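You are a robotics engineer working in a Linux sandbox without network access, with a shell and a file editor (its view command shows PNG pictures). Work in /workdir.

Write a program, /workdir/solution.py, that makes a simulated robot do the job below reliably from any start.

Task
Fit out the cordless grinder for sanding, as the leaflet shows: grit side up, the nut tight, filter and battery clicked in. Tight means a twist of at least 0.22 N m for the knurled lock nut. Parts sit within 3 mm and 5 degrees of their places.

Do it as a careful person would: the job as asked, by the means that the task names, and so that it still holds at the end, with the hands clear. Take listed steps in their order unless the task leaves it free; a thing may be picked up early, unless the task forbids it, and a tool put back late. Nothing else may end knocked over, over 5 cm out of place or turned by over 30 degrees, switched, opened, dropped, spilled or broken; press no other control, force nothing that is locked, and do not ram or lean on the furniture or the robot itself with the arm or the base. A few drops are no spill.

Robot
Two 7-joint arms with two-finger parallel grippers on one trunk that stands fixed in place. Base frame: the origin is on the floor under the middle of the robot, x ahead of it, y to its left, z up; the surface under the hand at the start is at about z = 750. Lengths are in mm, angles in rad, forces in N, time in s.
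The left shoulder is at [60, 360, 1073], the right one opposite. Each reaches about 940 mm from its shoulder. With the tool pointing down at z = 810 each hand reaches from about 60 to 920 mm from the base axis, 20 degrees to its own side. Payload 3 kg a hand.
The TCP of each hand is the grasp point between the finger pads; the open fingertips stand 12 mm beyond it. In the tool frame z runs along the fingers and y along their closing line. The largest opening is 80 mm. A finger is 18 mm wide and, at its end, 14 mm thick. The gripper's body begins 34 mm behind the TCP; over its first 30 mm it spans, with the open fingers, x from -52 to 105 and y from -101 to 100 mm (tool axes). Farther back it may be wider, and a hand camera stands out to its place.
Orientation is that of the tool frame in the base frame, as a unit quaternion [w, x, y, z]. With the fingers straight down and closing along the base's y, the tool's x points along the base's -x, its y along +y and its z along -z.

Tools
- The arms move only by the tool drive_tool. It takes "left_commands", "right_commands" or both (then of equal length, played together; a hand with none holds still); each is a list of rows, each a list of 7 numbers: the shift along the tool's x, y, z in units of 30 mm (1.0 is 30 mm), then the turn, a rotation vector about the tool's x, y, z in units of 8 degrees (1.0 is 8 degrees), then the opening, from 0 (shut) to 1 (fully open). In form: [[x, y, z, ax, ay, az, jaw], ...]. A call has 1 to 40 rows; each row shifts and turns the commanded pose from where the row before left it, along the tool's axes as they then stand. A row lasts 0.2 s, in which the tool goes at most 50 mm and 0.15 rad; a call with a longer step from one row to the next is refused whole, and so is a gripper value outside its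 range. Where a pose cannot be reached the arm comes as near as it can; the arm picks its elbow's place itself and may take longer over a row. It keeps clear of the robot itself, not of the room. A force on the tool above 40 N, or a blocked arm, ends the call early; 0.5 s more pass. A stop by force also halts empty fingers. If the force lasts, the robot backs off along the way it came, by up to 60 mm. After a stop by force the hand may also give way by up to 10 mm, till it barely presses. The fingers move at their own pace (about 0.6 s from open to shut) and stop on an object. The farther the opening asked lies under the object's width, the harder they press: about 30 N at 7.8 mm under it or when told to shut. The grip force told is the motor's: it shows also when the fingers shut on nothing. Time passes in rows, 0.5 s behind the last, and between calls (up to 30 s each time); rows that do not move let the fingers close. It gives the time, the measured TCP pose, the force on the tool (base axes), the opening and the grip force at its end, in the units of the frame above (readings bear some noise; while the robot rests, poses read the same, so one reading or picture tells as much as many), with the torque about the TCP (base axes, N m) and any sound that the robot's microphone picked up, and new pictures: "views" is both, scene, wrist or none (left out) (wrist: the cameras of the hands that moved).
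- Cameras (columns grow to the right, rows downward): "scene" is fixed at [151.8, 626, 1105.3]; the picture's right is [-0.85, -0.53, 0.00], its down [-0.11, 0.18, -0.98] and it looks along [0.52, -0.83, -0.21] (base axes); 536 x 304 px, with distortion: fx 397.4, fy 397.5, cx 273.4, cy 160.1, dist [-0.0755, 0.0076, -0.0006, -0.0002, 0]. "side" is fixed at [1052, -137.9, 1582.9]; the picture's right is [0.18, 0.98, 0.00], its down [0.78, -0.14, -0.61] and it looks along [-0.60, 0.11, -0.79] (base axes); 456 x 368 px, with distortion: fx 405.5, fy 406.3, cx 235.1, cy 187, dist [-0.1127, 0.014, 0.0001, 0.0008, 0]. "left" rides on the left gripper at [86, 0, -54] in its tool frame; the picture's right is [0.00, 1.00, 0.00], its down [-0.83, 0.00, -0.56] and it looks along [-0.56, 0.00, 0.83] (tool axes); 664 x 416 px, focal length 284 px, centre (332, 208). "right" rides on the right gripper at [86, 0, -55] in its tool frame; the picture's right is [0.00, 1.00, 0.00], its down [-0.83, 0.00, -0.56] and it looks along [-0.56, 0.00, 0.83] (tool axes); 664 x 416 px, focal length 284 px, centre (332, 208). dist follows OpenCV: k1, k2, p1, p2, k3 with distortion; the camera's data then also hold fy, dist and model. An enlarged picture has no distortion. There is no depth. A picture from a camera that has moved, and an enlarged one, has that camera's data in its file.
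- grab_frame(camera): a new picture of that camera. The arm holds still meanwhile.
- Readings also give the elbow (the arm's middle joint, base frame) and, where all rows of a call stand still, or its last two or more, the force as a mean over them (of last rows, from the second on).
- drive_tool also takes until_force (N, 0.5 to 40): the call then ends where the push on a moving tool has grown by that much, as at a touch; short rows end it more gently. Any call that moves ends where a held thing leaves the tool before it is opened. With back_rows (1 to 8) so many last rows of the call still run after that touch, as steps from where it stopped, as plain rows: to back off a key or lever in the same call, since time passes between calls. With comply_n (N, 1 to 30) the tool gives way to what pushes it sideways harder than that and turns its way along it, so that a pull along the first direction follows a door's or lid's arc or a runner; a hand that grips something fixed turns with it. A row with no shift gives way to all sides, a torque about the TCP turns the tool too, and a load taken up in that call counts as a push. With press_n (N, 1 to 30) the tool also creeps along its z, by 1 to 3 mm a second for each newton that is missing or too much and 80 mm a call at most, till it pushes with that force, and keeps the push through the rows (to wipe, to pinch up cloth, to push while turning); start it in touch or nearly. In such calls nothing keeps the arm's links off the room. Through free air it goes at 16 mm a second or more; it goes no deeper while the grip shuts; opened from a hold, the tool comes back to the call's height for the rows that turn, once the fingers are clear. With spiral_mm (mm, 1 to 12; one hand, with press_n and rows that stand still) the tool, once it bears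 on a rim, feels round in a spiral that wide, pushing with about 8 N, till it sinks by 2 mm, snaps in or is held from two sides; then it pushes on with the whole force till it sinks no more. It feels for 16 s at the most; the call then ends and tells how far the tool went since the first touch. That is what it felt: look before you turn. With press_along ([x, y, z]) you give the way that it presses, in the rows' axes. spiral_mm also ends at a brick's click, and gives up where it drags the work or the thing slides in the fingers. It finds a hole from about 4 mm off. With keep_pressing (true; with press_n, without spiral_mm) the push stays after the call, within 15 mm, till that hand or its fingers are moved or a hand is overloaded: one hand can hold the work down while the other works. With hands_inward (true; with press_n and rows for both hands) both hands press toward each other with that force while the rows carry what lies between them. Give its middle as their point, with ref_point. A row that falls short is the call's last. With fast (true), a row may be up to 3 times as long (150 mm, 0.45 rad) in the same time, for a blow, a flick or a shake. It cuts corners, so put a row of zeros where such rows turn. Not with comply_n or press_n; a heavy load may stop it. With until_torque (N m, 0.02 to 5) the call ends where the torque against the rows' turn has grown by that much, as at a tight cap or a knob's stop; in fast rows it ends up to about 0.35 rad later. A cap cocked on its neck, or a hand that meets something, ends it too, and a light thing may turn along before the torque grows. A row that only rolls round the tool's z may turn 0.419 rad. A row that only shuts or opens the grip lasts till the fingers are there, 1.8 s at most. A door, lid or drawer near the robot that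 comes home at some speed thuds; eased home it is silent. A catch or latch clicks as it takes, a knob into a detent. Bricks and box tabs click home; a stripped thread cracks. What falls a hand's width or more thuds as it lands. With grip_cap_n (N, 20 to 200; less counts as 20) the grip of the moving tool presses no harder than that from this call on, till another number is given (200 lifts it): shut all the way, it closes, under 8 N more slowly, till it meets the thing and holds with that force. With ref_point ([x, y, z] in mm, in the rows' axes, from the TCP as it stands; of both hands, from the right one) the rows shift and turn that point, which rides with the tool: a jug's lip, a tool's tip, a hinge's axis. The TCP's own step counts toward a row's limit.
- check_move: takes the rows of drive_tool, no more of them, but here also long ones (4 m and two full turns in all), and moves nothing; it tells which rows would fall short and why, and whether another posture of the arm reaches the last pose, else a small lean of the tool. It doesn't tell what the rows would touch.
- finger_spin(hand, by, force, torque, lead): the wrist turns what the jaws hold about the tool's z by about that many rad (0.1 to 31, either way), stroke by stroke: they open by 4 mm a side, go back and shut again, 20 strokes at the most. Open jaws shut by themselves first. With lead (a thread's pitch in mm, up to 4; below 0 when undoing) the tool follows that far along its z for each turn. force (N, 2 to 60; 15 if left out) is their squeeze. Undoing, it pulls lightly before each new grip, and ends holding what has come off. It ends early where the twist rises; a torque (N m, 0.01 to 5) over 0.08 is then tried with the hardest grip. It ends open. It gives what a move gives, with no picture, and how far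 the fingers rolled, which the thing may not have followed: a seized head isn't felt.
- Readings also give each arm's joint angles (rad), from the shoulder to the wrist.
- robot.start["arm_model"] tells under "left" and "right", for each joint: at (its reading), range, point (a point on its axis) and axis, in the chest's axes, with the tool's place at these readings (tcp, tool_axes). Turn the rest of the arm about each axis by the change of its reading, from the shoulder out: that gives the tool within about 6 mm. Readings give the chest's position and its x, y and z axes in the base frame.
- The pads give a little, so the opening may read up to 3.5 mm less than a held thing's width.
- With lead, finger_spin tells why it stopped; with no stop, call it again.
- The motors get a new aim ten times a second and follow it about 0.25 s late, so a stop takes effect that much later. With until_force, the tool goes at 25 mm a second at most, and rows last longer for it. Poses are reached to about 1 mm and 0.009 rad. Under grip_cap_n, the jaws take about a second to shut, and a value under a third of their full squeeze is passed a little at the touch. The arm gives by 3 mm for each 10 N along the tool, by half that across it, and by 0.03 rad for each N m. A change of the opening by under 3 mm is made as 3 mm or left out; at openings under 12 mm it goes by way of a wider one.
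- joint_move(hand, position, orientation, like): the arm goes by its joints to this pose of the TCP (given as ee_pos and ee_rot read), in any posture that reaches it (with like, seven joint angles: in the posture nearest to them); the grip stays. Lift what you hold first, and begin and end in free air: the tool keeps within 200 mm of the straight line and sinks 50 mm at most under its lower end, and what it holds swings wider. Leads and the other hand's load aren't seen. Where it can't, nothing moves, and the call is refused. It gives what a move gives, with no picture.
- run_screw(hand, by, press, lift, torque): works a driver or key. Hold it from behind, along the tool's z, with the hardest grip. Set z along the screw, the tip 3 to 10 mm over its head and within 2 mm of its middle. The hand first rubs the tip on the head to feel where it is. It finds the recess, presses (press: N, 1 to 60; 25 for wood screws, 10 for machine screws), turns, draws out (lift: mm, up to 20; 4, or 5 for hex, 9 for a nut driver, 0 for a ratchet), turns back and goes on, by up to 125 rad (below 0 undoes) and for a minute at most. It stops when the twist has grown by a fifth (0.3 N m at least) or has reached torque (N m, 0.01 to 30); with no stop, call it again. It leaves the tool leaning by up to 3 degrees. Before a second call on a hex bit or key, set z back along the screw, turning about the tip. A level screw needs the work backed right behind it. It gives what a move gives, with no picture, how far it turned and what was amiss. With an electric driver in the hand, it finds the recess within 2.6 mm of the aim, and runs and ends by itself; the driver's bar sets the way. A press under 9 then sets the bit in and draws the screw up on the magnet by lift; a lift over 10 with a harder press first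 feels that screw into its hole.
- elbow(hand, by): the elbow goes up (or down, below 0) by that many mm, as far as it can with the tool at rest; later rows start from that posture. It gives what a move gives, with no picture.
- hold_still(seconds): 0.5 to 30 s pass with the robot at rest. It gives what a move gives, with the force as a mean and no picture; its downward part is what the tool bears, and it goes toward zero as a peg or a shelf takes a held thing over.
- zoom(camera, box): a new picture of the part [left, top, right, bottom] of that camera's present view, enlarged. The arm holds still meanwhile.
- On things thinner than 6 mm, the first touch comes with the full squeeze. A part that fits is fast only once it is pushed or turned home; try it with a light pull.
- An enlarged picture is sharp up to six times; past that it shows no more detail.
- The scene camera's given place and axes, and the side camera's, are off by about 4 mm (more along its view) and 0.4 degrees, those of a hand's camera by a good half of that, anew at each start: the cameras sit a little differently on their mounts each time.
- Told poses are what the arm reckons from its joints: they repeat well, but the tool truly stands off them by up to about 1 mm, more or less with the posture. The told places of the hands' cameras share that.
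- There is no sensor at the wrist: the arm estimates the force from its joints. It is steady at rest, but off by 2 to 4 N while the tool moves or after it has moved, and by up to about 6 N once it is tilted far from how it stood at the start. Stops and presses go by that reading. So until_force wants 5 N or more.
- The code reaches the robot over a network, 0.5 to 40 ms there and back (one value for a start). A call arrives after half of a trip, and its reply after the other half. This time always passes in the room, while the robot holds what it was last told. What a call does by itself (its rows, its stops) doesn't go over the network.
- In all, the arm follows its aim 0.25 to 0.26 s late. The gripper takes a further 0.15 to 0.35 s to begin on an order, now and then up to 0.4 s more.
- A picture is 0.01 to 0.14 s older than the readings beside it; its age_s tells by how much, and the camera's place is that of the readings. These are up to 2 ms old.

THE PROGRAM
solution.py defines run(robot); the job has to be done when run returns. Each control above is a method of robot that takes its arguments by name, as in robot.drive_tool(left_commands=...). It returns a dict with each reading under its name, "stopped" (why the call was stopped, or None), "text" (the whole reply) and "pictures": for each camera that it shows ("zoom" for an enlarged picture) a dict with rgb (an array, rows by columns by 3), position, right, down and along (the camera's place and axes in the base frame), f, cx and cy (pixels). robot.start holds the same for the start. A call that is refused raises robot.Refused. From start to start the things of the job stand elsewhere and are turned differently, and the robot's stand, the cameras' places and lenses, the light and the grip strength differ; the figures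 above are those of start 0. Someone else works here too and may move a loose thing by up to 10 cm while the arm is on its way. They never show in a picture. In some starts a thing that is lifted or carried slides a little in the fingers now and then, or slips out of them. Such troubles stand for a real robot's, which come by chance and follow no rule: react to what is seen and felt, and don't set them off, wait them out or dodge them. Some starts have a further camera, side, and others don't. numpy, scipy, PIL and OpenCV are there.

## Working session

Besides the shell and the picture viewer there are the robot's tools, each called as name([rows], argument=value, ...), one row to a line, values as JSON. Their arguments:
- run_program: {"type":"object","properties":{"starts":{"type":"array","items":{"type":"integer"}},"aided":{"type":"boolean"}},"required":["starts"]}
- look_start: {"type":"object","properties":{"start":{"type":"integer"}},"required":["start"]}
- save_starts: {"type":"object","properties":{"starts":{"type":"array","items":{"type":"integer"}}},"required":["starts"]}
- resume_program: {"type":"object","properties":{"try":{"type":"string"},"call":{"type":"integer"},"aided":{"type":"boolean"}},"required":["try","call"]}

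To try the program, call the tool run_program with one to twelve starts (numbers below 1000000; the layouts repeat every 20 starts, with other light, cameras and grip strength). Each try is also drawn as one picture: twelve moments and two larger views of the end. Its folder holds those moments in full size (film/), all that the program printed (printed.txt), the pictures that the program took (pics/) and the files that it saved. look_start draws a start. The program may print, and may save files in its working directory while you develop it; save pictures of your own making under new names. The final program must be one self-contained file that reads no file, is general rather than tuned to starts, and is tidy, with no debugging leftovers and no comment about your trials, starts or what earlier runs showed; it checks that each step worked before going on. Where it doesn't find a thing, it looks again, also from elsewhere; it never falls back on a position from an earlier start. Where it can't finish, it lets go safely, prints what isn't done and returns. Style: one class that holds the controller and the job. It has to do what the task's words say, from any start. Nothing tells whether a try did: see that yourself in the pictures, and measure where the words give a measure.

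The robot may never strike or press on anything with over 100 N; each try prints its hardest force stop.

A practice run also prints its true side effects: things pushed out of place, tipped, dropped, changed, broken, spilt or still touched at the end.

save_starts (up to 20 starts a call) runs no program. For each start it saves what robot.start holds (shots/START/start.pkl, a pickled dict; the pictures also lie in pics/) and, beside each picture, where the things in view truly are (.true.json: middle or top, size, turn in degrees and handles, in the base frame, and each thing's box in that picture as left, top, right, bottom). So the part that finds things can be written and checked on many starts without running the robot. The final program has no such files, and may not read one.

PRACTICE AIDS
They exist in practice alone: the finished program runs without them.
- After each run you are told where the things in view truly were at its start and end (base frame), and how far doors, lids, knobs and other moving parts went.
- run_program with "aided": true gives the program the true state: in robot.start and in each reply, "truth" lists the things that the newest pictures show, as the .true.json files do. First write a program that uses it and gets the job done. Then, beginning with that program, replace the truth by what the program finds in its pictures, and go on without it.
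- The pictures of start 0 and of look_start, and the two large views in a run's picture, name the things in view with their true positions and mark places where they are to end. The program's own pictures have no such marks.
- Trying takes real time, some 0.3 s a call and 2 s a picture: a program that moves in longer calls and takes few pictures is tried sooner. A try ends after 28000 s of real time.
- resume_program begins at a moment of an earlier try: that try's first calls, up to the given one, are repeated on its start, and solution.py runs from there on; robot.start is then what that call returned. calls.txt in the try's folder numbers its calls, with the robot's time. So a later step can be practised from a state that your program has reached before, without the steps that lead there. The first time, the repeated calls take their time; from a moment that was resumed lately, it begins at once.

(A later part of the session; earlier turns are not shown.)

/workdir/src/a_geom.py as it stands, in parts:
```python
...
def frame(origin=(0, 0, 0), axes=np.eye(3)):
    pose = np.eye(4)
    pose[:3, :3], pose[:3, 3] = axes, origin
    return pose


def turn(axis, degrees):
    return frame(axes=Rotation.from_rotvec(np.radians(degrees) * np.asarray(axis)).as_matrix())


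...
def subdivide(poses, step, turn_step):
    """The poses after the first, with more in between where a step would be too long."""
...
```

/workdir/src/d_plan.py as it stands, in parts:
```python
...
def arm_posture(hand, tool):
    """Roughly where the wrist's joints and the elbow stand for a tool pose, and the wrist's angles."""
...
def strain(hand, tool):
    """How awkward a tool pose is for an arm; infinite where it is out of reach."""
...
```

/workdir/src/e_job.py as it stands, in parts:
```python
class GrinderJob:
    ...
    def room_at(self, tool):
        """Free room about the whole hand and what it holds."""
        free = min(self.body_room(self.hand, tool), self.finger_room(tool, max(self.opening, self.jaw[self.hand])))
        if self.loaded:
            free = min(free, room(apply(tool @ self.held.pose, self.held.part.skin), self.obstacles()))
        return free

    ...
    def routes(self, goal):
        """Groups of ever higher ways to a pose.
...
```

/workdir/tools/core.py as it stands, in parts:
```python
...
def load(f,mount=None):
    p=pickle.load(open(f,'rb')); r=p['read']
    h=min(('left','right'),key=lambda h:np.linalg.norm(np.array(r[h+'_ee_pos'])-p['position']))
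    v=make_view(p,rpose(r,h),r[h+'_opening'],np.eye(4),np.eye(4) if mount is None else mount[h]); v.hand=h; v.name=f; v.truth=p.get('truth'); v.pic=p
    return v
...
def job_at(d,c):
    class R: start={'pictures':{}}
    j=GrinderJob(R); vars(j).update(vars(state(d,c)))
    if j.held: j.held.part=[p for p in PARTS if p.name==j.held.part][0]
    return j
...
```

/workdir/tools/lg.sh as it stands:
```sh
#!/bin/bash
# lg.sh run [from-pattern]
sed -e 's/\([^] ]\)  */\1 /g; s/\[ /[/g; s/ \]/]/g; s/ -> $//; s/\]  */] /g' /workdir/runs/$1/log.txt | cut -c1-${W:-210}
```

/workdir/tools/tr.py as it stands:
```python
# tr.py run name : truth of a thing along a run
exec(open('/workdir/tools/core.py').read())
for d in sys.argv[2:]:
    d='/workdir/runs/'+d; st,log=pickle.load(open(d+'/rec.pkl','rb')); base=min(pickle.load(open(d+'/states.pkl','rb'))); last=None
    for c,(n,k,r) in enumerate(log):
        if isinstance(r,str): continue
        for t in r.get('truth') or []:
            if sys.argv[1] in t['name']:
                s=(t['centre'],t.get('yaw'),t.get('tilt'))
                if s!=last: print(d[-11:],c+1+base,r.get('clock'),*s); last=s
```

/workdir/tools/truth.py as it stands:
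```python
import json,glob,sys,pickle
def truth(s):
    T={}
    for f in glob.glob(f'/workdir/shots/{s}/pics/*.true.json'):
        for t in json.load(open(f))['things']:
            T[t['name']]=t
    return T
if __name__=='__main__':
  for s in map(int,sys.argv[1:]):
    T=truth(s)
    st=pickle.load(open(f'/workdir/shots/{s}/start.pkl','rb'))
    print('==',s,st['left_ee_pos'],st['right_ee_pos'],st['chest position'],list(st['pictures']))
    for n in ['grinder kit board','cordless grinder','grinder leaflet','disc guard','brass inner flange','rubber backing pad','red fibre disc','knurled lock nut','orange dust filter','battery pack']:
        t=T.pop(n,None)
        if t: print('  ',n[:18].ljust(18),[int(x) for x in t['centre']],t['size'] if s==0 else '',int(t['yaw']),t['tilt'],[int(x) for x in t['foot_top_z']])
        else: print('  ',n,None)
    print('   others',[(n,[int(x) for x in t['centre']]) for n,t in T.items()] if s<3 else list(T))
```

run_program(starts=[0,1,2,3], aided=true)

```text
start 0: the program ran to its end; ended at 269 s after 229 calls; force stops 1, the hardest at 40 N; side effects: sg pad is still touched; picture: runs/027_start0/film.png
truly, at the start (base frame, mm): disc guard middle [710.0, 147.0, 785.0], turned -90.0 degrees; brass inner flange middle [466.0, -22.0, 764.0], turned 73.0 degrees; rubber backing pad middle [715.0, 0.0, 803.0], turned -90.0 degrees; red fibre disc middle [715.0, -135.0, 805.0], turned -90.0 degrees; knurled lock nut middle [642.0, -319.0, 774.0], turned 103.0 degrees; orange dust filter middle [710.0, -285.0, 793.0], turned -90.0 degrees; battery pack middle [576.0, 182.0, 792.0], turned 100.0 degrees; used sanding disc middle [535.0, 405.0, 851.0], turned -90.0 degrees; grinder pad middle [535.0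, 405.0, 844.0], turned to 0.0 degrees (shut 0.0, open 360.0); flat file middle [605.0, 325.0, 752.0], turned 3.0 degrees; angle grinder middle [656.0, 405.0, 786.0], turned 180.0 degrees; cordless grinder middle [604.0, -71.0, 833.0], turned -90.0 degrees; laminate chip middle [390.0, -365.0, 751.0], turned -30.0 degrees; cut-off glue bottle middle [575.0, 555.0, 885.0], turned -90.0 degrees; grinder kit board middle [720.0, -85.0, 785.0], turned -90.0 degrees; grinder leaflet middle [866.0, -85.0, 901.0], turned -90.0 degrees
truly, at the end (base frame, mm): disc guard middle [607.0, -159.0, 858.0], turned -98.0 degrees; brass inner flange middle [606.0, -179.0, 856.0], turned 68.0 degrees; rubber backing pad middle [338.0, -256.0, 758.0], turned 54.0 degrees; red fibre disc middle [715.0, -135.0, 805.0], turned -90.0 degrees; knurled lock nut middle [642.0, -319.0, 774.0], turned 103.0 degrees; orange dust filter middle [710.0, -285.0, 793.0], turned -90.0 degrees; battery pack middle [576.0, 182.0, 792.0], turned 102.0 degrees; laminate chip middle [390.0, -365.0, 751.0], turned -30.0 degrees; cordless grinder middle [604.0, -70.0, 832.0], turned -90.0 degrees; grinder kit board middle [720.0, -85.0, 785.0], turned -90.0 degrees; laminate chip middle [720.0, -400.0, 751.0], turned 50.0 degrees; grinder leaflet middle [866.0, -85.0, 901.0], turned -90.0 degrees
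truly, parts that move: grinder pad turns from 0 (shut) to 360 (open) degrees: 0 at the start, 0 to 0 on the way, 0 at the end
Fitting the flange: stopped in row 2 (right hand): the held thing left the tool; the commanded pose is now the measured one.
Fitting the flange: stopped in row 3 (right hand): the held thing left the tool; the commanded pose is now the measured one.
Fitting the backing pad: stopped in row 13 (left hand): the held thing left the tool; the commanded pose is now the measured one.
Fitting the backing pad: the backing pad is not to be seen in the fingers.
Fitting the backing pad: no free way for the left hand.
Fitting the backing pad: the left hand fell short by 8 mm and 1 degrees.
Fitting the backing pad: stopped in row 1 (left hand): the force on the tool passed its limit at 40 N (the readings are from after the stop); the commanded pose is now the measured one.
Stopped: the backing pad could not be fitted. Not fitted: backing pad, fibre disc, lock nut, filter, battery
e RuntimeError(f"no free way for the {self.hand} hand")
RuntimeError: no free way for the left hand

start 1: the program ran to its end; ended at 188 s after 150 calls; force stops 0; side effects: sg pad is still touched; picture: runs/027_start1/film.png
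truly, at the start (base frame, mm): disc guard middle [688.0, 264.0, 770.0], turned 152.0 degrees; brass inner flange middle [449.0, -310.0, 754.0], turned 130.0 degrees; rubber backing pad middle [715.0, 0.0, 803.0], turned -90.0 degrees; red fibre disc middle [715.0, -135.0, 805.0], turned -90.0 degrees; knurled lock nut middle [692.0, -223.0, 774.0], turned 76.0 degrees; orange dust filter middle [710.0, -285.0, 793.0], turned -90.0 degrees; battery pack middle [572.0, 237.0, 787.0], turned 90.0 degrees; glue spreader middle [575.0, 555.0, 1021.0], turned -65.0 degrees; cordless grinder middle [604.0, -71.0, 833.0], turned -90.0 degrees; used sanding disc middle [535.0, 405.0, 851.0], turned -90.0 degrees; grinder pad middle [535.0, 405.0, 844.0], turned to 0.0 degrees (shut 0.0, open 360.0); grinder kit board middle [720.0, -85.0, 785.0], turned -90.0 degrees; cut-off glue bottle middle [575.0, 555.0, 885.0], turned -90.0 degrees; angle grinder middle [656.0, 405.0, 786.0], turned 180.0 degrees; flat file middle [605.0, 325.0, 752.0], turned 3.0 degrees; grinder switch middle [633.0, 439.0, 780.0], slid to 0.0 (shut 0.0, open 11.0)
truly, at the end (base frame, mm): disc guard middle [605.0, -161.0, 857.0], turned -90.0 degrees; brass inner flange middle [606.0, -180.0, 856.0], turned 129.0 degrees; rubber backing pad middle [399.0, 377.0, 1096.0], turned -160.0 degrees; red fibre disc middle [715.0, -135.0, 805.0], turned -90.0 degrees; knurled lock nut middle [692.0, -223.0, 774.0], turned 76.0 degrees; orange dust filter middle [710.0, -285.0, 793.0], turned -90.0 degrees; battery pack middle [572.0, 237.0, 787.0], turned 90.0 degrees; glue spreader middle [575.0, 555.0, 1021.0], turned -65.0 degrees; used sanding disc middle [535.0, 405.0, 851.0], turned -90.0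 degrees; grinder pad middle [535.0, 405.0, 844.0], turned to 0.0 degrees (shut 0.0, open 360.0); cut-off glue bottle middle [575.0, 555.0, 885.0], turned -90.0 degrees; laminate chip middle [390.0, -365.0, 751.0], turned -30.0 degrees; laminate chip middle [475.0, 485.0, 751.0], turned -65.0 degrees; angle grinder middle [656.0, 405.0, 786.0], turned 180.0 degrees; grinder switch middle [633.0, 439.0, 780.0], slid to 0.0 (shut 0.0, open 11.0)
truly, parts that move: grinder pad turns from 0 (shut) to 360 (open) degrees: 0 at the start, 0 to 0 on the way, 0 at the end; grinder switch slides from 0 (shut) to 11 (open) mm: 0 at the start, 0 to 0 on the way, 0 at the end; spindle lock button slides from 0 (shut) to 4 (open) mm: -0 at the start, -0 to -0 on the way, -0 at the end
Fitting the backing pad: no free way for the left hand.
Fitting the backing pad: no free way for the left hand.
Fitting the backing pad: no free way for the left hand.
Fitting the backing pad: no free way for the left hand.
Fitting the backing pad: no free way for the left hand.
Stopped: the backing pad could not be fitted. Not fitted: backing pad, fibre disc, lock nut, filter, battery
{refusal}") from refusal
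RuntimeError: joint_move was refused: it found no way there; nothing moved

start 2: the program ran to its end; ended at 701 s after 419 calls; force stops 0; side effects: none; picture: runs/027_start2/film.png
truly, at the start (base frame, mm): disc guard middle [710.0, 297.0, 785.0], turned -90.0 degrees; brass inner flange middle [521.0, -192.0, 772.0], turned 108.0 degrees; rubber backing pad middle [715.0, 150.0, 803.0], turned -90.0 degrees; red fibre disc middle [715.0, 15.0, 805.0], turned -90.0 degrees; knurled lock nut middle [630.0, -136.0, 774.0], turned 57.0 degrees; orange dust filter middle [710.0, -135.0, 793.0], turned -90.0 degrees; battery pack middle [647.0, 402.0, 784.0], turned 90.0 degrees; used sanding disc middle [535.0, 555.0, 851.0], turned -90.0 degrees; grinder pad middle [535.0, 555.0, 844.0], turned to 0.0 degrees (shut 0.0, open 360.0); flat file middle [605.0, 475.0, 752.0], turned 3.0 degrees; glue spreader middle [575.0, 705.0, 1021.0], turned -65.0 degrees; cordless grinder middle [604.0, 79.0, 833.0], turned -90.0 degrees; angle grinder middle [656.0, 555.0, 786.0], turned -180.0 degrees
truly, at the end (base frame, mm): disc guard middle [606.0, -14.0, 857.0], turned -89.0 degrees; brass inner flange middle [606.0, -33.0, 856.0], turned 166.0 degrees; rubber backing pad middle [605.0, -31.0, 868.0], turned -134.0 degrees; red fibre disc middle [607.0, -32.0, 876.0], turned -51.0 degrees; knurled lock nut middle [606.0, -32.0, 882.0], turned 50.0 degrees; orange dust filter middle [711.0, -137.0, 793.0], turned -90.0 degrees; battery pack middle [647.0, 402.0, 784.0], turned 90.0 degrees; used sanding disc middle [535.0, 555.0, 851.0], turned -90.0 degrees; grinder pad middle [535.0, 555.0, 844.0], turned to 0.0 degrees (shut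 0.0, open 360.0); glue spreader middle [575.0, 705.0, 1021.0], turned -65.0 degrees; laminate chip middle [390.0, -215.0, 751.0], turned -30.0 degrees
truly, parts that move: grinder pad turns from 0 (shut) to 360 (open) degrees: 0 at the start, 0 to 0 on the way, 0 at the end
Stopped: the guard does not stay level. Not fitted: filter, battery

start 3: the program ran to its end; ended at 144 s after 151 calls; force stops 0; side effects: sg pad is still touched; picture: runs/027_start3/film.png
truly, at the start (base frame, mm): disc guard middle [726.0, 375.0, 785.0], turned -165.0 degrees; brass inner flange middle [555.0, 207.0, 772.0], turned 3.0 degrees; rubber backing pad middle [765.0, 200.0, 803.0], turned -90.0 degrees; red fibre disc middle [765.0, 65.0, 805.0], turned -90.0 degrees; knurled lock nut middle [688.0, -88.0, 774.0], turned -112.0 degrees; orange dust filter middle [760.0, -85.0, 792.0], turned -90.0 degrees; battery pack middle [615.0, 347.0, 806.0], turned -90.0 degrees; used sanding disc middle [585.0, 605.0, 851.0], turned -90.0 degrees; glue spreader middle [625.0, 755.0, 1021.0], turned -65.0 degrees; grinder pad middle [585.0, 605.0, 844.0], turned to 0.0 degrees (shut 0.0, open 360.0); cordless grinder middle [654.0, 129.0, 833.0], turned -90.0 degrees; laminate chip middle [440.0, -165.0, 751.0], turned -30.0 degrees; cut-off glue bottle middle [625.0, 755.0, 885.0], turned -90.0 degrees; angle grinder middle [706.0, 605.0, 786.0], turned 180.0 degrees; flat file middle [655.0, 525.0, 752.0], turned 3.0 degrees; grinder kit board middle [770.0, 115.0, 785.0], turned -90.0 degrees
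truly, at the end (base frame, mm): disc guard middle [655.0, 39.0, 857.0], turned -90.0 degrees; brass inner flange middle [655.0, 20.0, 856.0], turned 3.0 degrees; rubber backing pad middle [401.0, 375.0, 1102.0], turned -153.0 degrees; red fibre disc middle [765.0, 65.0, 805.0], turned -90.0 degrees; knurled lock nut middle [688.0, -88.0, 774.0], turned -112.0 degrees; orange dust filter middle [760.0, -85.0, 793.0], turned -90.0 degrees; battery pack middle [615.0, 347.0, 806.0], turned -90.0 degrees; used sanding disc middle [585.0, 605.0, 851.0], turned -90.0 degrees; grinder pad middle [585.0, 605.0, 844.0], turned to 0.0 degrees (shut 0.0, open 360.0)
truly, parts that move: grinder pad turns from 0 (shut) to 360 (open) degrees: 0 at the start, 0 to 0 on the way, 0 at the end
Fitting the backing pad: no free way for the left hand.
Fitting the backing pad: no free way for the left hand.
Fitting the backing pad: no free way for the left hand.
Fitting the backing pad: no free way for the left hand.
Fitting the backing pad: no free way for the left hand.
Stopped: the backing pad could not be fitted. Not fitted: backing pad, fibre disc, lock nut, filter, battery
```

```bash
cd /workdir; for r in runs/027_*; do echo == $r; tail -1 $r/log.txt; done
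```

```text
== runs/027_start0
[229] real 376 s, in calls 294
== runs/027_start1
[150] real 298 s, in calls 208
== runs/027_start2
[419] real 1652 s, in calls 1554
== runs/027_start3
[151] real 223 s, in calls 164
```

```bash
cd /workdir && W=190 tools/lg.sh 027_start0 | grep -v 'sight_kit' | awk '/install flange/{f=1} f' | head -110
```

```text
[71] install flange <function traced.<locals>.wrap.<locals>.g at 0x7fe2933e9120> -> (90s)
[71] slide_on flange !! stopped in row 2 (right hand): the held thing left the tool; the commanded pose is now the measured one
[71] fetch flange !! stopped in row 2 (right hand): the held thing left the tool; the commanded pose is now the measured one
[71] plan_fitting flange
[71] move_aside flange !! stopped in row 2 (right hand): the held thing left the tool; the commanded pose is now the measured one
[71] take flange {hand=right grip={pose=<[0.3 -0.1 10.9] [-175. 23. 23.]> width=30 cost=1.50 fits=False} target=<[-92. 160. 4.5] [0. 0. 180.]>} -> (16s)
[71] travel <[428.2 -20.8 804.4] [-165.5 13.7 -63.3]> -> 2 calls j [0.5 0.4 0.3 2.4 -1.9 0.6 -0.5] e [217. -243. 1335.] (8s)
[74] sight flange <[-138.9 157.9 -3.7] [-6.4 -56.3 4.4]> -> <[-139.9 158.5 -2.9] [-6.2 -55.6 4.4]> m0.96 n125
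[76] * right [-177.4 161.4 38.3] F [2.3 -0.4 -1.4] o 43.9 
[77] * right {'until_force': 9} [-148.5 158.6 3.1] F [2.4 1.1 -0.2] o 43.9 
[78] * right [-148.4 158.5 3.] F [2.6 0.9 -0.4] o 27.1 
[79] sight_held -> in hand <[3.4 0.1 9.3] [175. -23.5 -21.6]> at <[-139.5 158.7 23.7] [-6.3 -54.5 4.3]> m0.98
[80] set_down <[-92. 160. 4.5] [0. 0. 180.]> !! stopped in row 2 (right hand): the held thing left the tool; the commanded pose is now the measured one
[80] travel <[514.7 -20.1 806.2] [21.9 164.5 -3.1]> !! stopped in row 2 (right hand): the held thing left the tool; the commanded pose is now the measured one
[82] * right [-148.8 158.9 69.5] F [2.9 -0.4 -2.9] o 17.2 stopped in row 2 (right hand): the held thing left the tool
[82] recover
[82] sight_held !! the flange is not to be seen in the fingers
[83] back_off
[84] * right [-148.8 158.9 69.4] F [3.5 0.7 -2.4] o 31.0 
[85] survey [flange] [-148.8 158.89 69.46] -> (8s)
[85] look_at [-148.8 158.89 0.] -> view (5s)
[85] travel <[434.1 -21. 1005.6] [-0. -161. -0.]> -> 2 calls j [0.4 0.1 0.3 2.1 0.2 1.2 0.6] e [152. -297. 1380.]
[88] * right [-170.8 159.8 239.] F [2.4 -0.7 0.6] o 79.9 
[89] take_stock view [flange]
[89] search flange view -> <[-188.7 172.9 -13.8] [0.1 -1.6 -3.3]>
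[90] slide_on flange !! stopped in row 3 (right hand): the held thing left the tool; the commanded pose is now the measured one
[90] fetch flange -> <[0. 0. 88.5] [0. 0. -15.]> (9s)
[90] plan_fitting flange -> {hand=right grip={pose=<[-0. -0. 9.] [-68.9 166.3 0.]> width=30 cost=0.00 fits=True} target=<[0. 0. 88.5] [0. 0. -15.]>}
[90] take flange {hand=right grip={pose=<[-0. -0. 9.] [-68.9 166.3 0.]> width=30 cost=0.00 fits=True} target=<[0. 0. 88.5] [0. 0. -15.]>} -> (9s)
[90] travel <[415.6 -6.7 807.9] [-63.6 166.7 -0.8]> -> 2 calls j [0.5 0.4 0.2 2.4 -0.3 0.4 0.3] e [216. -249. 1338.]
[93] sight flange <[-188.7 172.9 -13.8] [0.1 -1.6 -3.3]> -> <[-189.4 173. -13.4] [-0.5 -0.7 -3.4]> m0.95 n130
[95] * right [-191.1 172. 40.8] F [1.2 -1.2 1.] o 43.9 
[96] * right {'until_force': 9} [-189.3 173.6 -4.4] F [1.7 -0.8 -0.1] o 43.9 
[97] * right [-189.3 173.5 -4.5] F [1.8 -1. 0.6] o 29.0 
[98] sight_held -> in hand <[1.1 -0.1 8.1] [68.7 -165.1 0.2]> at <[-189.7 172.7 11.4] [-0.6 0.3 -3.5]> m0.97
[99] lower flange <[0. 0. 88.5] [0. 0. -15.]> 2 !! stopped in row 3 (right hand): the held thing left the tool; the commanded pose is now the measured one
[99] travel <[606.5 -179. 916.9] [-46.5 172.6 -0.4]> !! stopped in row 3 (right hand): the held thing left the tool; the commanded pose is now the measured one
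[102] * right [-147.5 135.8 150.3] F [3.1 0.7 0.7] o 0.0 {'heard': 'thud'} stopped in row 3 (right hand): the held thing left the tool
[102] recover
[102] sight_held !! the flange is not to be seen in the fingers
[103] back_off
[104] * right [-147.9 136.1 150.4] F [2.1 0. 1.1] o 13.9 
[105] survey [flange] [-147.54 135.75 150.3] -> (5s)
[105] look_at [-147.54 135.75 0.] -> view
[105] travel <[435.5 -43.7 1006.2] [-0. -161. -0.]> -> 2 calls j [0.4 0.1 0.3 2.1 0.2 1.2 0.5] e [144. -305. 1384.]
[108] * right [-169.7 136. 238.7] F [0.5 -0.1 0.4] o 79.9 
[109] take_stock view [flange]
[109] search flange view -> <[-186.3 168.8 -13.4] [-0.1 0. 1.1]>
[110] slide_on flange -> (32s)
[110] fetch flange -> <[0. 0. 88.5] [0. 0. 0.]> (9s)
[110] plan_fitting flange -> {hand=right grip={pose=<[-0. -0. 9.] [-46.6 173.9 0.]> width=30 cost=0.00 fits=True} target=<[0. 0. 88.5] [0. 0. 0.]>}
[110] take flange {hand=right grip={pose=<[-0. -0. 9.] [-46.6 173.9 0.]> width=30 cost=0.00 fits=True} target=<[0. 0. 88.5] [0. 0. 0.]>} -> (9s)
[110] travel <[419.7 -10.3 808.2] [-48.2 173.4 -0.2]> -> 2 calls j [0.5 0.4 0.2 2.4 -0.2 0.4 0.4] e [218. -251. 1337.]
[113] sight flange <[-186.3 168.8 -13.4] [-0.1 0. 1.1]> -> <[-186.6 168.8 -13.2] [-0.4 0.7 1.1]> m0.97 n130
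[115] * right [-187.2 169.3 41.1] F [2.2 0.1 0.9] o 43.9 
[116] * right {'until_force': 9} [-186.2 169.1 -4.8] F [2.2 1.2 2.2] o 43.9 
[117] * right [-186.1 169.1 -4.9] F [2.1 1.1 2.2] o 29.0 
[118] sight_held -> in hand <[1.1 -0.2 7.9] [-46.7 173.6 -0.2]> at <[-187.3 168.4 11.9] [-0.3 0.4 1.2]> m0.97
[119] lower flange <[0. 0. 88.5] [0. 0. 0.]> 2 -> (20s)
[119] travel <[606.4 -179. 916.9] [46.7 -173.6 0.1]> -> 4 calls j [0.2 0.3 0.1 2.1 -0.1 0.7 -0.2] e [224. -318. 1352.] (7s)
[123] sight_held -> in hand <[1.5 0.1 7.6] [46.7 -173.4 0.3]> at <[-0.7 0.3 141.7] [-0. 0.7 0.3]> m0.97
[125] line_up <[0. 0. 88.5] [0. 0. 0.]> 39 -> (5s)
[126] sight_held -> in hand <[1.3 0.1 7.6] [46.7 -173.3 0.3]> at <[0.9 -0.6 128.2] [-0.2 0.2 -0.2]> m0.98
[129] sight_held -> in hand <[1.3 0.3 7.7] [46.7 -173.3 0.3]> at <[-0.2 0.1 127.3] [0. -0.2 0.2]> m0.98
[133] * right {'until_force': 7} [1.6 0.4 97.] F [2.7 1.8 1.7] o 29.0 
[133] sight_held -> in hand <[1.5 -0. 7.6] [46.5 -172.8 0.1]> at <[0.4 -0.3 89.4] [0.1 0.5 0.2]> m0.96
[134] release
[134] back_off
[135] * right [1.5 0.5 96.1] F [2. 2. 0.6] o 42.9 
[136] inspect flange -> [1.47,1.33]
[137] install backing pad <function traced.<locals>.wrap.<locals>.g at 0x7fe2933e9440> !! the backing pad could not be fitted
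[137] lay_on backing pad !! stopped in row 13 (left hand): the held thing left the tool; the commanded pose is now the measured one
[137] plan_rim backing pad -> {left <[699.3 35.8 831.6] [-33.3 150.6 -70.1]> <[0. 0. 93.] [0. 0. 25.]>} (8s)
[137] take_by_rim backing pad {left <[699.3 35.8 831.6] [-33.3 150.6 -70.1]> <[0. 0. 93.] [0. 0. 25.]>} -> (36s)
[137] travel <[400. -380. 1150.] [0. 180. 0.]> -> 2 calls j [-0. -0.7 -0. 2.5 -0. 1.3 -0.] e [-83. -357. 1366.] (5s)
[139] travel <[687.5 61. 850.1] [-35.2 159. -54.7]> -> 2 calls j [0.3 0.6 0.1 1.8 1.2 0.4 -0.2] e [296. 266. 1278.]
[141] * left [82.7 240.8 82.2] F [0.7 -1.2 0.8] o 79.9 
[142] sight backing pad <[110.3 180.3 28.2] [0. -0.2 0.]> -> <[110.3 180.1 28.] [0. -0. 0.]> m0.94 n192
[144] * left [83.2 242.7 82.1] F [0.6 -1. 1.6] o 33.7 
[146] * left {'until_force': 9} [93.5 215.5 46.3] F [-0.2 0.2 1.9] o 33.7 
[147] * left [94. 214.8 46.5] F [1.5 -1.7 -0.1] o 28.1 
[148] * left [93.5 216.8 50.1] F [1.9 1.1 2.2] o 21.8 
[149] * left [93.6 216.5 54.3] F [1.8 -1.5 0.9] o 17.2 
[151] * left [94.8 214.9 64.] F [-0.3 -0.9 1.3] o 11.9 
[152] * left [95.3 214.2 65.3] F [2. -2.3 4.8] o 6.9 
[153] * left [98.4 204.4 75.4] F [1.4 -0.2 0.] o 6.3 
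[154] sight_held -> in hand <[1.9 2.1 48.7] [78.2 -78.3 61.9]> at <[111.9 171.6 71.6] [14.9 25.4 -63.6]> m0.72
[155] travel <[501.4 -226.9 914.6] [-89.9 57.4 -45.2]> !! stopped in row 13 (left hand): the held thing left the tool; the commanded pose is now the measured one
[156] CHECK left hand would fall short: row 3, 4 (row 3: joint 5, 6 at its end (1 is at the shoulder); short by 98.0 mm and 0.489 rad; another posture of the arm reaches the last pose)
[157] CHECK left hand would fall short: row 3, 4 (row 3: joint 5, 6 at its end (1 is at the shoulder); short by 77.0 mm and 0.489 rad; another posture of the arm reaches the last pose)
[158] CHECK left hand would fall short: row 3, 4 (row 3: joint 5, 6 at its end (1 is at the shoulder); short by 86.0 mm and 0.489 rad; another posture of the arm reaches the last pose)
[159] CHECK left hand would fall short: row 3, 4 (row 3: joint 5, 6 at its end (1 is at the shoulder); short by 98.0 mm and 0.489 rad; another posture of the arm reaches the last pose)
[160] CHECK left hand would fall short: row 3, 4 (row 3: joint 5, 6 at its end (1 is at the shoulder); short by 77.0 mm and 0.489 rad; another posture of the arm reaches the last pose)
[161] CHECK left hand would fall short: row 3, 4 (row 3: joint 5, 6 at its end (1 is at the shoulder); short by 85.0 mm and 0.489 rad; another posture of the arm reaches the last pose)
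[166] * left [-229.3 -3.5 176.7] F [1.9 -1.1 0.1] o 0.0 {'heard': 'thud'} stopped in row 13 (left hand): the held thing left the tool
[166] recover
[166] sight_held -> in hand <[12.4 14.7 48.2] [67.4 -68.7 68.5]> at <[-222.6 -21.1 128.4] [-56.5 77.5 55.3]> m0.36
[167] lay_on backing pad !! the backing pad is not to be seen in the fingers
[167] travel <[495.7 -218.2 915.8] [-77.5 50.4 -49.6]> -> 6 calls j [1.3 1. -0.1 1.3 -1.5 1.6 -2.4] e [157. 65. 1173.] (8s)
[168] CHECK left hand would fall short: row 2, 3, 4 (row 2: the arm would meet the other arm; short by 11.0 mm and 0.105 rad; another posture of the arm reaches the last pose)
[173] watch_spindle
[173] travel <[604.1 -178.8 1068.1] [104.1 -124. 20.2]> -> 2 calls j [0.2 0.2 0.2 1.8 -0.4 1.4 -0.9] e [198. -309. 1365.]
[175] * right [1.3 2.9 299.6] F [1. -1.7 0.4] o 79.9 
[177] sight_spindle view -> moved [1.02 0.2 0.] kit <[605.2 -179.1 769.7] [-0.1 0. -0.3]> s0.90 n71
[177] travel <[556.2 -188.7 917.6] [-77.5 50.6 -49.7]> -> 5 calls j [1.2 1. -0.1 1.3 -1.5 1.5 -2.4] e [181. 75. 1177.]
[183] sight_spindle view [1.50,1.50,1.50] -> moved [-0.38 -0.75 -0.36] kit <[604.8 -179.9 769.3] [-0.1 0. -0.3]> s0.76 n114
[183] sight_held !! the backing pad is not to be seen in the fingers
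[185] recover
[185] sight_held -> in hand <[11.6 20.5 33.8] [64.2 -61.5 72.3]> at <[-13.2 -5.3 127.6] [0.7 7.5 23.9]> m0.49
[186] lay_on backing pad -> (47s)
```

```bash
cd /workdir && for s in 1 3; do W=200 tools/lg.sh 027_start$s | grep -v 'sight_kit' | awk '/install backing/{f=1} f' | grep -v '\* left' | head -19 | sed 's/(1 is at the shoulder)//; s/another posture of the arm reaches the last pose/AP/'; echo; done; W=170 tools/lg.sh 027_start2 | grep -v 'sight_kit' | awk '/finger_spin/{f=1} f' | grep -v 'travel\|look_at' | head -36; python3 tools/tr.py guard 027_start2 | tail -22
```

```text
[95] install backing pad <function traced.<locals>.wrap.<locals>.g at 0x7fdfccb65440> !! the backing pad could not be fitted
[95] lay_on backing pad !! no free way for the left hand
[95] plan_rim backing pad -> {left <[698.5 34.6 829.9] [-33.4 150.6 -70.4]> <[0. 0. 93.] [0. 0. 25.]>} (6s)
[95] take_by_rim backing pad {left <[698.5 34.6 829.9] [-33.4 150.6 -70.4]> <[0. 0. 93.] [0. 0. 25.]>} -> (34s)
[95] travel <[400. -380. 1150.] [0. 180. 0.]> -> 2 calls j [0. -0.7 -0.1 2.5 -0. 1.3 -0.] e [-81. -367. 1368.] (5s)
[97] travel <[686.7 59.9 848.3] [-35.3 159.1 -55.]> -> 2 calls j [-0.2 0.8 0.7 1.9 0.4 0.1 0.3] e [334. 368. 1250.]
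[100] sight backing pad <[110.1 179.7 28.1] [-0.1 0.2 0.]> -> <[109.4 180. 27.6] [0.1 0. -2.8]> m0.90 n193
[112] sight_held -> in hand <[-0.6 1.9 51.6] [79.1 -79.2 61.5]> at <[114.2 171.1 69.8] [14.5 24.5 -64.4]> m0.60
[113] travel <[502.4 -230.9 915.9] [-91. 57.8 -44.8]> !! no free way for the left hand
[114] CHECK left hand would fall short: row 3, 4 (row 3: joint 5, 6 at its end ; short by 101.0 mm and 0.506 rad; AP)
[115] CHECK left hand would fall short: row 3, 4 (row 3: joint 5, 6 at its end ; short by 80.0 mm and 0.506 rad; AP)
[116] CHECK left hand would fall short: row 3, 4 (row 3: joint 5, 6 at its end ; short by 88.0 mm and 0.506 rad; AP)
[117] CHECK left hand would fall short: row 3, 4 (row 3: joint 5, 6 at its end ; short by 100.0 mm and 0.506 rad; AP)
[118] CHECK left hand would fall short: row 3, 4 (row 3: joint 5, 6 at its end ; short by 79.0 mm and 0.489 rad; AP)
[119] CHECK left hand would fall short: row 3, 4 (row 3: joint 5, 6 at its end ; short by 87.0 mm and 0.506 rad; AP)
[119] recover
[119] sight_held -> in hand <[-0.5 2.3 51.2] [78.7 -78.7 61.9]> at <[114. 171.6 69.7] [14.9 24.9 -64.3]> m0.90
[120] lay_on backing pad !! no free way for the left hand
[120] travel <[502.7 -230.7 915.8] [-90.6 57.5 -45.1]> !! no free way for the left hand

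[96] install backing pad <function traced.<locals>.wrap.<locals>.g at 0x7fad1114d440> !! the backing pad could not be fitted
[96] lay_on backing pad !! no free way for the left hand
[96] plan_rim backing pad -> {left <[747.8 236.2 831.5] [-33.4 150.5 -70.4]> <[0. 0. 93.] [0. 0. 25.]>}
[96] take_by_rim backing pad {left <[747.8 236.2 831.5] [-33.4 150.5 -70.4]> <[0. 0. 93.] [0. 0. 25.]>} -> (34s)
[96] travel <[736. 261.5 849.8] [-35.3 159. -54.9]> -> 5 calls j [-0.2 0.7 0.3 1.8 0.9 0.5 -0.3] e [315. 390. 1274.] (5s)
[102] sight backing pad <[110. 180. 28.] [0. 0. 0.]> -> <[110.4 179.5 27.4] [-0. -0. 0.]> m0.94 n192
[114] sight_held -> in hand <[3.8 2.5 45.2] [78.3 -78.3 61.8]> at <[109.1 173.8 73.] [14.9 24.9 -63.8]> m0.70
[115] travel <[554.8 -23.2 914.7] [-90. 57.3 -44.9]> !! no free way for the left hand
[116] CHECK left hand would fall short: row 3, 4 (row 3: joint 5, 6 at its end ; short by 30.0 mm and 0.157 rad; AP)
[117] CHECK left hand would fall short: row 3, 4 (row 3: joint 5, 6 at its end ; short by 24.0 mm and 0.157 rad; AP)
[118] CHECK left hand would fall short: row 3, 4 (row 3: joint 5, 6 at its end ; short by 27.0 mm and 0.157 rad; AP)
[119] CHECK left hand would fall short: row 3, 4 (row 3: joint 5, 6 at its end ; short by 30.0 mm and 0.157 rad; AP)
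[120] CHECK left hand would fall short: row 3, 4 (row 3: joint 5, 6 at its end ; short by 24.0 mm and 0.157 rad; AP)
[121] CHECK left hand would fall short: row 3, 4 (row 3: joint 5, 6 at its end ; short by 27.0 mm and 0.157 rad; AP)
[121] recover
[121] sight_held -> in hand <[3.7 2.6 45.3] [78.2 -78.2 61.8]> at <[109.2 173.9 72.9] [15. 25.1 -63.9]> m0.92
[122] lay_on backing pad !! no free way for the left hand
[122] travel <[554.8 -23.4 914.7] [-90. 57.1 -44.9]> !! no free way for the left hand
[123] CHECK left hand would fall short: row 3, 4 (row 3: joint 5, 6 at its end ; short by 30.0 mm and 0.157 rad; AP)

[308] * finger_spin {'hand': 'left', 'by': 15, 'force': 20, 'torque': 0.3, 'lead': 1.5} [0.6 -0.9 120.6] F [-1.4 0.8 0.1] o 53.8 {'fingers rolled': 14.992, 'strokes': 6} 
[309] * finger_spin {'hand': 'left', 'by': 15, 'force': 20, 'torque': 0.3, 'lead': 1.5} [0.4 -1.2 120.5] F [-1.5 -0.5 0.2] o 53.8 {'fingers rolled': 14.992, 'strokes': 6}
[310] * finger_spin {'hand': 'left', 'by': 15, 'force': 20, 'torque': 0.3, 'lead': 1.5} [0. -0.9 120.4] F [-1.4 -1.3 1.6] o 52.8 {'fingers rolled': 6.301, 'strokes': 4} t
[310] back_off
[311] * left [0. -0.9 120.4] F [-1.4 -1.3 1.5] o 66.6 
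[312] inspect lock nut -> [1.62,1.04]
[313] keep_guard_level !! the guard does not stay level
[316] * left [-2.1 -1.3 233.5] F [-2.4 -0.7 -0.9] o 79.7 
[317] inspect guard -> [4.14,10.28]
[321] level_guard 10.28 -> (82s)
[325] * right [-0.3 -73.4 84.9] F [-2.8 -1.7 -2.7] o 57.9 
[328] * right {'until_force': 7} [0.3 -11.3 86.8] F [-3.7 -3.6 -4.9] o 57.9 
[329] * right [-0.2 -11.8 86.] F [-4.9 -1.3 -5.4] o 46.4 
[330] * right {'until_force': 12} [0.3 -12.2 83.1] F [-5.4 -0.4 -0.5] o 46.4 
[331] * right {'until_force': 12} [0.3 -12.2 82.9] F [-4.7 -2.1 -1.8] o 46.4 stopped in row 8 (right hand): TOUCH
[332] * right [0.3 -12.4 80.8] F [-3.7 -2.6 -4.1] o 58.2 
[335] * right {'until_force': 7} [0.6 -12.9 86.3] F [-4.7 -1.7 -1.5] o 58.2 
[336] * right [-0.6 -13.2 85.9] F [-5.9 -1. -1.2] o 46.7 
[337] * right {'until_force': 12} [0.1 -13.9 83.] F [-5.9 -2. 1.4] o 46.4 
[338] * right {'until_force': 12} [0.1 -14. 82.6] F [-5.3 -1. -1.] o 46.4 stopped in row 8 (right hand): TOUCH
[339] * right [0. -13.8 81.6] F [-5.5 -1.1 -0.9] o 58.6 
[347] * right [-1.8 -0.4 233.4] F [4.3 0.8 -1.] o 80.0 
[348] inspect guard -> [4.80,11.66]
[349] level_guard 11.66 -> (83s)
[351] * right [-1. -36.9 233.5] F [-1.9 -1.2 -2.] o 57.9 
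[356] * right {'until_force': 7} [-0.4 -10.8 86.7] F [-2.7 -1.9 -0.9] o 57.9 
[357] * right [-0.5 -10.9 85.5] F [-6.2 -3.3 -1.4] o 46.7 
[358] * right {'until_force': 12} [-0.4 -12.1 82.4] F [-4.1 -1.6 1.5] o 46.4 
[359] * right {'until_force': 12} [-0.4 -11.9 81.9] F [-3.8 -1.1 -0.7] o 46.4 stopped in row 9 (right hand): TOUCH
[360] * right [-0.4 -11.8 81.3] F [-2.7 -0.6 -0.8] o 57.6 
[363] * right {'until_force': 7} [0.3 -12.1 85.9] F [-2.6 -1.6 -0.7] o 57.6 
[364] * right [-0.2 -12.2 85.4] F [-5.2 -0.4 -1.5] o 46.4 
[365] * right {'until_force': 12} [-0. -13.1 82.3] F [-7.5 -1.1 2.5] o 46.4 
[366] * right {'until_force': 12} [-0. -13.1 82.] F [-5.1 -1. 1.5] o 46.4 stopped in row 9 (right hand): TOUCH
[367] * right [0.1 -13.1 80.] F [-3.2 0.1 -0.8] o 58.6 
[375] * right [-2.1 -1.4 232.5] F [1.4 -0.6 0.5] o 80.0 
/027_start2 337 574.5 [605.0, -13.0, 858.0] -91.0 7
/027_start2 338 576.7 [605.0, -13.0, 858.0] -91.0 6
/027_start2 339 579.0 [606.0, -11.0, 858.0] -92.0 13
/027_start2 356 600.6 [605.0, -11.0, 858.0] -91.0 14
/027_start2 357 602.5 [605.0, -11.0, 858.0] -92.0 14
/027_start2 358 605.2 [605.0, -13.0, 858.0] -92.0 7
/027_start2 360 609.2 [604.0, -11.0, 858.0] -91.0 14
/027_start2 364 614.1 [605.0, -11.0, 858.0] -91.0 13
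/027_start2 365 616.9 [606.0, -13.0, 858.0] -92.0 7
/027_start2 366 619.2 [606.0, -13.0, 858.0] -92.0 6
/027_start2 367 620.7 [605.0, -11.0, 858.0] -93.0 14
/027_start2 385 644.8 [606.0, -11.0, 858.0] -93.0 14
/027_start2 386 647.6 [607.0, -13.0, 858.0] -94.0 7
/027_start2 388 651.5 [604.0, -11.0, 858.0] -87.0 14
/027_start2 392 656.5 [604.0, -11.0, 858.0] -87.0 13
/027_start2 393 659.2 [605.0, -13.0, 858.0] -88.0 5
/027_start2 394 661.8 [605.0, -13.0, 857.0] -88.0 4
/027_start2 395 663.4 [605.0, -13.0, 858.0] -88.0 5
/027_start2 411 684.6 [605.0, -13.0, 858.0] -89.0 6
/027_start2 413 689.3 [606.0, -15.0, 857.0] -88.0 1
/027_start2 414 691.9 [606.0, -14.0, 857.0] -88.0 0
/027_start2 415 693.2 [606.0, -14.0, 857.0] -89.0 2
```

```bash
cd /workdir && cat > /tmp/t.py <<'E'
exec(open('/workdir/tools/core.py').read())
for d,c,g,r in (('runs/027_start1',113,[502.4,-230.9,915.9],[-91,57.8,-44.8]),('runs/027_start3',115,[554.8,-23.2,914.7],[-90,57.3,-44.9])):
    j=job_at(d,c); goal=frame(g)@turn(r,1); print(j.reading['left_joint angles'],j.room_at(j.tool),j.room_at(goal))
    for gi,group in enumerate(j.routes(goal)):
        if gi not in (2,5,8): continue
        for route in group[::2]:
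            way=subdivide([j.tool,*route],15,8); R=[j.room_at(p) for p in way]; S=[strain('left',p) for p in way]
            k=int(np.argmin(R)); b=[arm_posture('left',p) for p,s in zip(way,S) if s==np.inf]
            print(gi,len(way),'room %.1f at %d'%(R[k],k),np.round(R[:8]),'inf',len(b),[(round(a.span),round(a.roll),round(a.bend)) for a in b[:2]])
E
python3 /tmp/t.py; python3 tools/tr.py nut 027_start2 | tail -22;  W=150 tools/lg.sh 027_start2 | awk '/run_down/{f=1} /finger_spin/{f=0} f' | grep "until_torque\|^.....  *\* left \[" 
```

```text
[-0.358, 0.967, 0.927, 1.89, 0.335, 0.01, 0.188] 25.0 25.0
2 43 room -19.6 at 21 [25. 25. 25. 25. 25. 25. 25. 25.] inf 12 [(627, 105, 68), (628, 111, 68)]
2 52 room -66.1 at 40 [25. 25. 25. 25. 25. 25. 25. 25.] inf 12 [(637, 105, 76), (637, 111, 76)]
2 67 room -66.6 at 48 [25. 25. 25. 25. 25. 25. 25. 25.] inf 12 [(666, 105, 90), (667, 111, 90)]
5 43 room -19.5 at 13 [25. 25. 25. 25. 25. 25. 16.  3.] inf 11 [(568, 110, 61), (569, 115, 61)]
5 52 room -40.8 at 39 [25. 25. 25. 25. 25. 25. 25. 25.] inf 11 [(578, 110, 69), (579, 115, 69)]
5 67 room -45.0 at 46 [25. 25. 25. 25. 25. 25. 25. 25.] inf 11 [(610, 110, 83), (612, 115, 83)]
8 48 room -14.3 at 11 [25. 25. 25. 25. 25. 25. 19.  8.] inf 11 [(510, 109, 56), (513, 115, 56)]
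8 57 room 0.1 at 41 [25. 25. 25. 25. 25. 25. 25. 25.] inf 11 [(521, 109, 64), (524, 115, 65)]
8 72 room -19.0 at 57 [25. 25. 25. 25. 25. 25. 25. 25.] inf 11 [(557, 109, 79), (560, 115, 79)]
[-0.344, 0.717, 0.518, 1.798, 1.049, 0.51, -0.461] 25.0 25.0
2 43 room -15.3 at 21 [25. 25. 25. 25. 25. 25. 25. 25.] inf 10 [(552, 110, 59), (549, 115, 59)]
2 52 room 19.1 at 33 [25. 25. 25. 25. 25. 25. 25. 25.] inf 11 [(563, 110, 68), (560, 115, 67)]
2 66 room 25.0 at 0 [25. 25. 25. 25. 25. 25. 25. 25.] inf 11 [(596, 110, 82), (593, 115, 82)]
5 43 room -15.2 at 11 [25. 25. 25. 25. 25. 25. 16.  4.] inf 11 [(485, 108, 54), (483, 113, 53)]
5 52 room 25.0 at 0 [25. 25. 25. 25. 25. 25. 25. 25.] inf 11 [(497, 108, 63), (495, 113, 63)]
5 66 room 25.0 at 0 [25. 25. 25. 25. 25. 25. 25. 25.] inf 11 [(534, 108, 78), (532, 113, 78)]
8 48 room -10.3 at 11 [25. 25. 25. 25. 25. 25. 20.  9.] inf 11 [(418, 107, 49), (417, 112, 49)]
8 57 room 25.0 at 0 [25. 25. 25. 25. 25. 25. 25. 25.] inf 11 [(432, 107, 60), (431, 112, 60)]
8 71 room 25.0 at 0 [25. 25. 25. 25. 25. 25. 25. 25.] inf 11 [(474, 107, 76), (473, 112, 76)]
/027_start2 252 None [630.0, -136.0, 798.0] 57.0 0
/027_start2 253 306.5 [630.0, -136.0, 911.0] 57.0 0
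/027_start2 254 307.6 [617.0, -83.0, 912.0] 72.0 0
/027_start2 255 308.8 [603.0, -30.0, 911.0] 88.0 1
/027_start2 256 None [604.0, -30.0, 911.0] 88.0 1
/027_start2 258 310.1 [605.0, -30.0, 897.0] 88.0 1
/027_start2 260 None [605.0, -29.0, 897.0] 88.0 1
/027_start2 261 311.1 [605.0, -29.0, 895.0] 88.0 1
/027_start2 262 312.6 [605.0, -30.0, 891.0] 89.0 0
/027_start2 264 313.6 [605.0, -30.0, 898.0] 89.0 0
/027_start2 265 314.3 [604.0, -29.0, 896.0] 89.0 0
/027_start2 268 315.4 [603.0, -31.0, 897.0] 90.0 0
/027_start2 271 316.4 [604.0, -31.0, 895.0] 89.0 0
/027_start2 272 317.5 [605.0, -30.0, 891.0] 91.0 0
/027_start2 275 321.4 [603.0, -31.0, 891.0] 4.0 0
/027_start2 284 333.0 [604.0, -31.0, 891.0] 4.0 0
/027_start2 294 347.3 [605.0, -31.0, 891.0] 4.0 0
/027_start2 299 354.0 [605.0, -32.0, 891.0] 4.0 0
/027_start2 308 428.8 [605.0, -32.0, 888.0] -135.0 0
/027_start2 309 494.6 [605.0, -32.0, 884.0] 85.0 0
/027_start2 310 533.9 [605.0, -32.0, 882.0] 50.0 0
/027_start2 385 644.8 [606.0, -32.0, 882.0] 50.0 0
[275] * left {'fast': True, 'until_torque': 0.2} [-1.3 0.1 132.8] F [-5.5 0.8 -1.9] o 34.2 
[279] * left [-1. 0. 131.8] F [-4.5 1.4 -0.9] o 34.6 
[280] * left {'fast': True, 'until_torque': 0.2} [-1. 0. 131.8] F [-4.6 1.5 -0.9] o 34.6 
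[284] * left [-0.7 0.4 130.4] F [-4.5 2.3 -0.1] o 34.6 
[285] * left {'fast': True, 'until_torque': 0.2} [-0.7 0.4 130.4] F [-4.3 2.2 -0.3] o 34.6 
[289] * left [-0.3 0.2 129.] F [-4.8 1.6 0.2] o 34.6 
[290] * left {'fast': True, 'until_torque': 0.2} [-0.3 0.2 129.] F [-4.8 1.6 0.2] o 34.6 
[294] * left [0.8 0.7 126.4] F [-6. 4. 0.4] o 34.6 
[295] * left {'fast': True, 'until_torque': 0.2} [0.8 0.7 126.4] F [-6. 4. 0.5] o 34.6 
[299] * left [1.2 0.4 126.7] F [-4. 2.8 0.2] o 34.6 
[300] * left {'fast': True, 'until_torque': 0.2} [1.2 0.4 126.7] F [-3.9 2.8 0.1] o 34.6 
[304] * left [1.1 0.5 125.1] F [-4.4 2.7 0.1] o 34.6 
[305] * left {'fast': True, 'until_torque': 0.2} [1.1 0.5 125.1] F [-4.4 2.8 0.1] o 34.6 
```

```bash
cd /workdir && W=150 tools/lg.sh 027_start2 | awk '/run_down/{f=1} /finger_spin/{f=0} f' | head -16; python3 - <<'E'
import pickle
s=pickle.load(open('shots/0/start.pkl','rb'))
for j in s['arm_model']['left'].items(): print(j)
st,log=pickle.load(open('runs/027_start2/rec.pkl','rb'))
for c in range(273,282): print(c+1,log[c][2]['left_joint angles'],len(log[c][1].get('left_commands',[])))
E
sed -i 's/(2,5,8)/(3,6,9)/' /tmp/t.py; python3 /tmp/t.py
```

```text
[273] run_down lock nut -> (86s)
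[274] twist <[605.5 -30.7 892.8] [-0.4 -0. 0.2]> 2041 1.50 -> 228.78 (12s)
[275] * left {'fast': True, 'until_torque': 0.2} [-1.3 0.1 132.8] F [-5.5 0.8 -1.9] o 34.2 
[276] * left {'grip_cap_n': 20} [-1.3 0.1 132.8] F [-0.7 1.1 -1.8] o 48.3 
[277] twist <[605.5 -30.7 892.8] [-0.4 -0. 0.2]> -360 -> 19.71
[278] * left {'fast': True} [0. 0. 131.9] F [-0.1 1.2 -1.1] o 48.3 
[279] * left [-1. 0. 131.8] F [-4.5 1.4 -0.9] o 34.6 
[279] twist <[605.5 -30.7 892.8] [-0.4 -0. 0.2]> 1812.22 1.50 -> 306.19
[280] * left {'fast': True, 'until_torque': 0.2} [-1. 0. 131.8] F [-4.6 1.5 -0.9] o 34.6 
[281] * left {'grip_cap_n': 20} [-1. 0.1 131.8] F [-0.2 0.4 -1.3] o 47.4 
[282] twist <[605.5 -30.7 892.8] [-0.4 -0. 0.2]> -360 -> 19.94
[283] * left {'fast': True} [1.1 0.4 130.7] F [-0.3 0.8 -0.8] o 47.4 
[284] * left [-0.7 0.4 130.4] F [-4.5 2.3 -0.1] o 34.6 
[284] twist <[605.5 -30.7 892.8] [-0.4 -0. 0.2]> 1506.03 1.50 -> 306.30
[285] * left {'fast': True, 'until_torque': 0.2} [-0.7 0.4 130.4] F [-4.3 2.2 -0.3] o 34.6 
[286] * left {'grip_cap_n': 20} [-0.8 0.4 130.4] F [-0.7 1.5 -0.7] o 47.4 
('at', [0.16598, 0.16127, 0.08046, 1.93662, -0.01414, 1.04406, 0.25063])
('range', [[-2.86234, 2.86234], [-1.72788, 1.72788], [-2.86234, 2.86234], [0.10472, 3.03687], [-2.86234, 2.86234], [-0.57596, 3.12414], [-3.64774, 2.07694]])
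('point', [[60.0, 360.0, 0.0], [60.0, 360.0, 0.0], [110.0, 351.6, 311.9], [189.0, 331.7, 298.7], [550.9, 239.5, 177.0], [550.9, 239.5, 177.0], [636.1, 217.4, 70.1]])
('axis', [[0.0, 0.0, -1.0], [0.1652, 0.9863, 0.0], [-0.1583, 0.0265, -0.987], [0.2428, 0.97, -0.0129], [-0.8371, 0.2163, 0.5025], [0.2498, 0.9683, -0.0006], [0.0, 0.0006, 1.0]])
('slides', [False, False, False, False, False, False, False])
('tcp', [636.1, 217.3, -29.9])
('tool_axes', [[-1.0, 0.0019, 0.0], [0.0019, 1.0, -0.0006], [0.0, -0.0006, -1.0]])
274 [-0.213, 0.934, 1.07, 1.651, -0.89, 1.134, -2.293] 2
275 [-0.361, 1.569, 1.644, 1.635, -1.574, 1.644, -3.641] 17
276 [-0.363, 1.567, 1.642, 1.637, -1.573, 1.642, -3.639] 3
277 [-0.361, 1.571, 1.642, 1.63, -1.571, 1.637, -3.644] 1
278 [-0.363, 1.571, 1.642, 1.63, -1.571, 1.637, -3.644] 5
279 [-0.363, 1.571, 1.642, 1.632, -1.567, 1.639, -3.644] 3
280 [-0.363, 1.571, 1.642, 1.632, -1.567, 1.639, -3.644] 21
281 [-0.363, 1.569, 1.642, 1.634, -1.567, 1.637, -3.643] 3
282 [-0.361, 1.571, 1.639, 1.627, -1.569, 1.634, -3.648] 1
[-0.358, 0.967, 0.927, 1.89, 0.335, 0.01, 0.188] 25.0 25.0
3 55 room -19.5 at 21 [25. 25. 25. 25. 25. 25. 25. 25.] inf 0 []
3 64 room -66.1 at 52 [25. 25. 25. 25. 25. 25. 25. 25.] inf 0 []
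3 79 room -66.6 at 60 [25. 25. 25. 25. 25. 25. 25. 25.] inf 0 []
6 55 room -19.5 at 11 [25. 25. 25. 25. 25. 25. 16.  3.] inf 0 []
6 64 room -40.8 at 51 [25. 25. 25. 25. 25. 25. 25. 25.] inf 0 []
6 79 room -45.0 at 58 [25. 25. 25. 25. 25. 25. 25. 25.] inf 0 []
9 60 room -14.3 at 11 [25. 25. 25. 25. 25. 25. 19.  8.] inf 0 []
9 69 room 0.1 at 53 [25. 25. 25. 25. 25. 25. 25. 25.] inf 0 []
9 84 room -19.0 at 69 [25. 25. 25. 25. 25. 25. 25. 25.] inf 0 []
[-0.344, 0.717, 0.518, 1.798, 1.049, 0.51, -0.461] 25.0 25.0
3 55 room -15.2 at 21 [25. 25. 25. 25. 25. 25. 25. 25.] inf 3 [(540, -200, 58), (540, -207, 58)]
3 64 room 18.5 at 43 [25. 25. 25. 25. 25. 25. 25. 25.] inf 4 [(551, -200, 67), (551, -207, 67)]
3 78 room 25.0 at 0 [25. 25. 25. 25. 25. 25. 25. 25.] inf 4 [(585, -200, 81), (584, -207, 81)]
6 55 room -15.2 at 10 [25. 25. 25. 25. 25. 25. 16.  4.] inf 3 [(479, -195, 53), (479, -202, 53)]
6 64 room 25.0 at 0 [25. 25. 25. 25. 25. 25. 25. 25.] inf 3 [(491, -195, 62), (491, -202, 62)]
6 78 room 25.0 at 0 [25. 25. 25. 25. 25. 25. 25. 25.] inf 3 [(528, -195, 78), (529, -202, 78)]
9 60 room -10.3 at 11 [25. 25. 25. 25. 25. 25. 20.  9.] inf 1 [(424, -196, 50)]
9 69 room 25.0 at 0 [25. 25. 25. 25. 25. 25. 25. 25.] inf 1 [(437, -196, 60)]
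9 83 room 25.0 at 0 [25. 25. 25. 25. 25. 25. 25. 25.] inf 1 [(479, -196, 76)]
```

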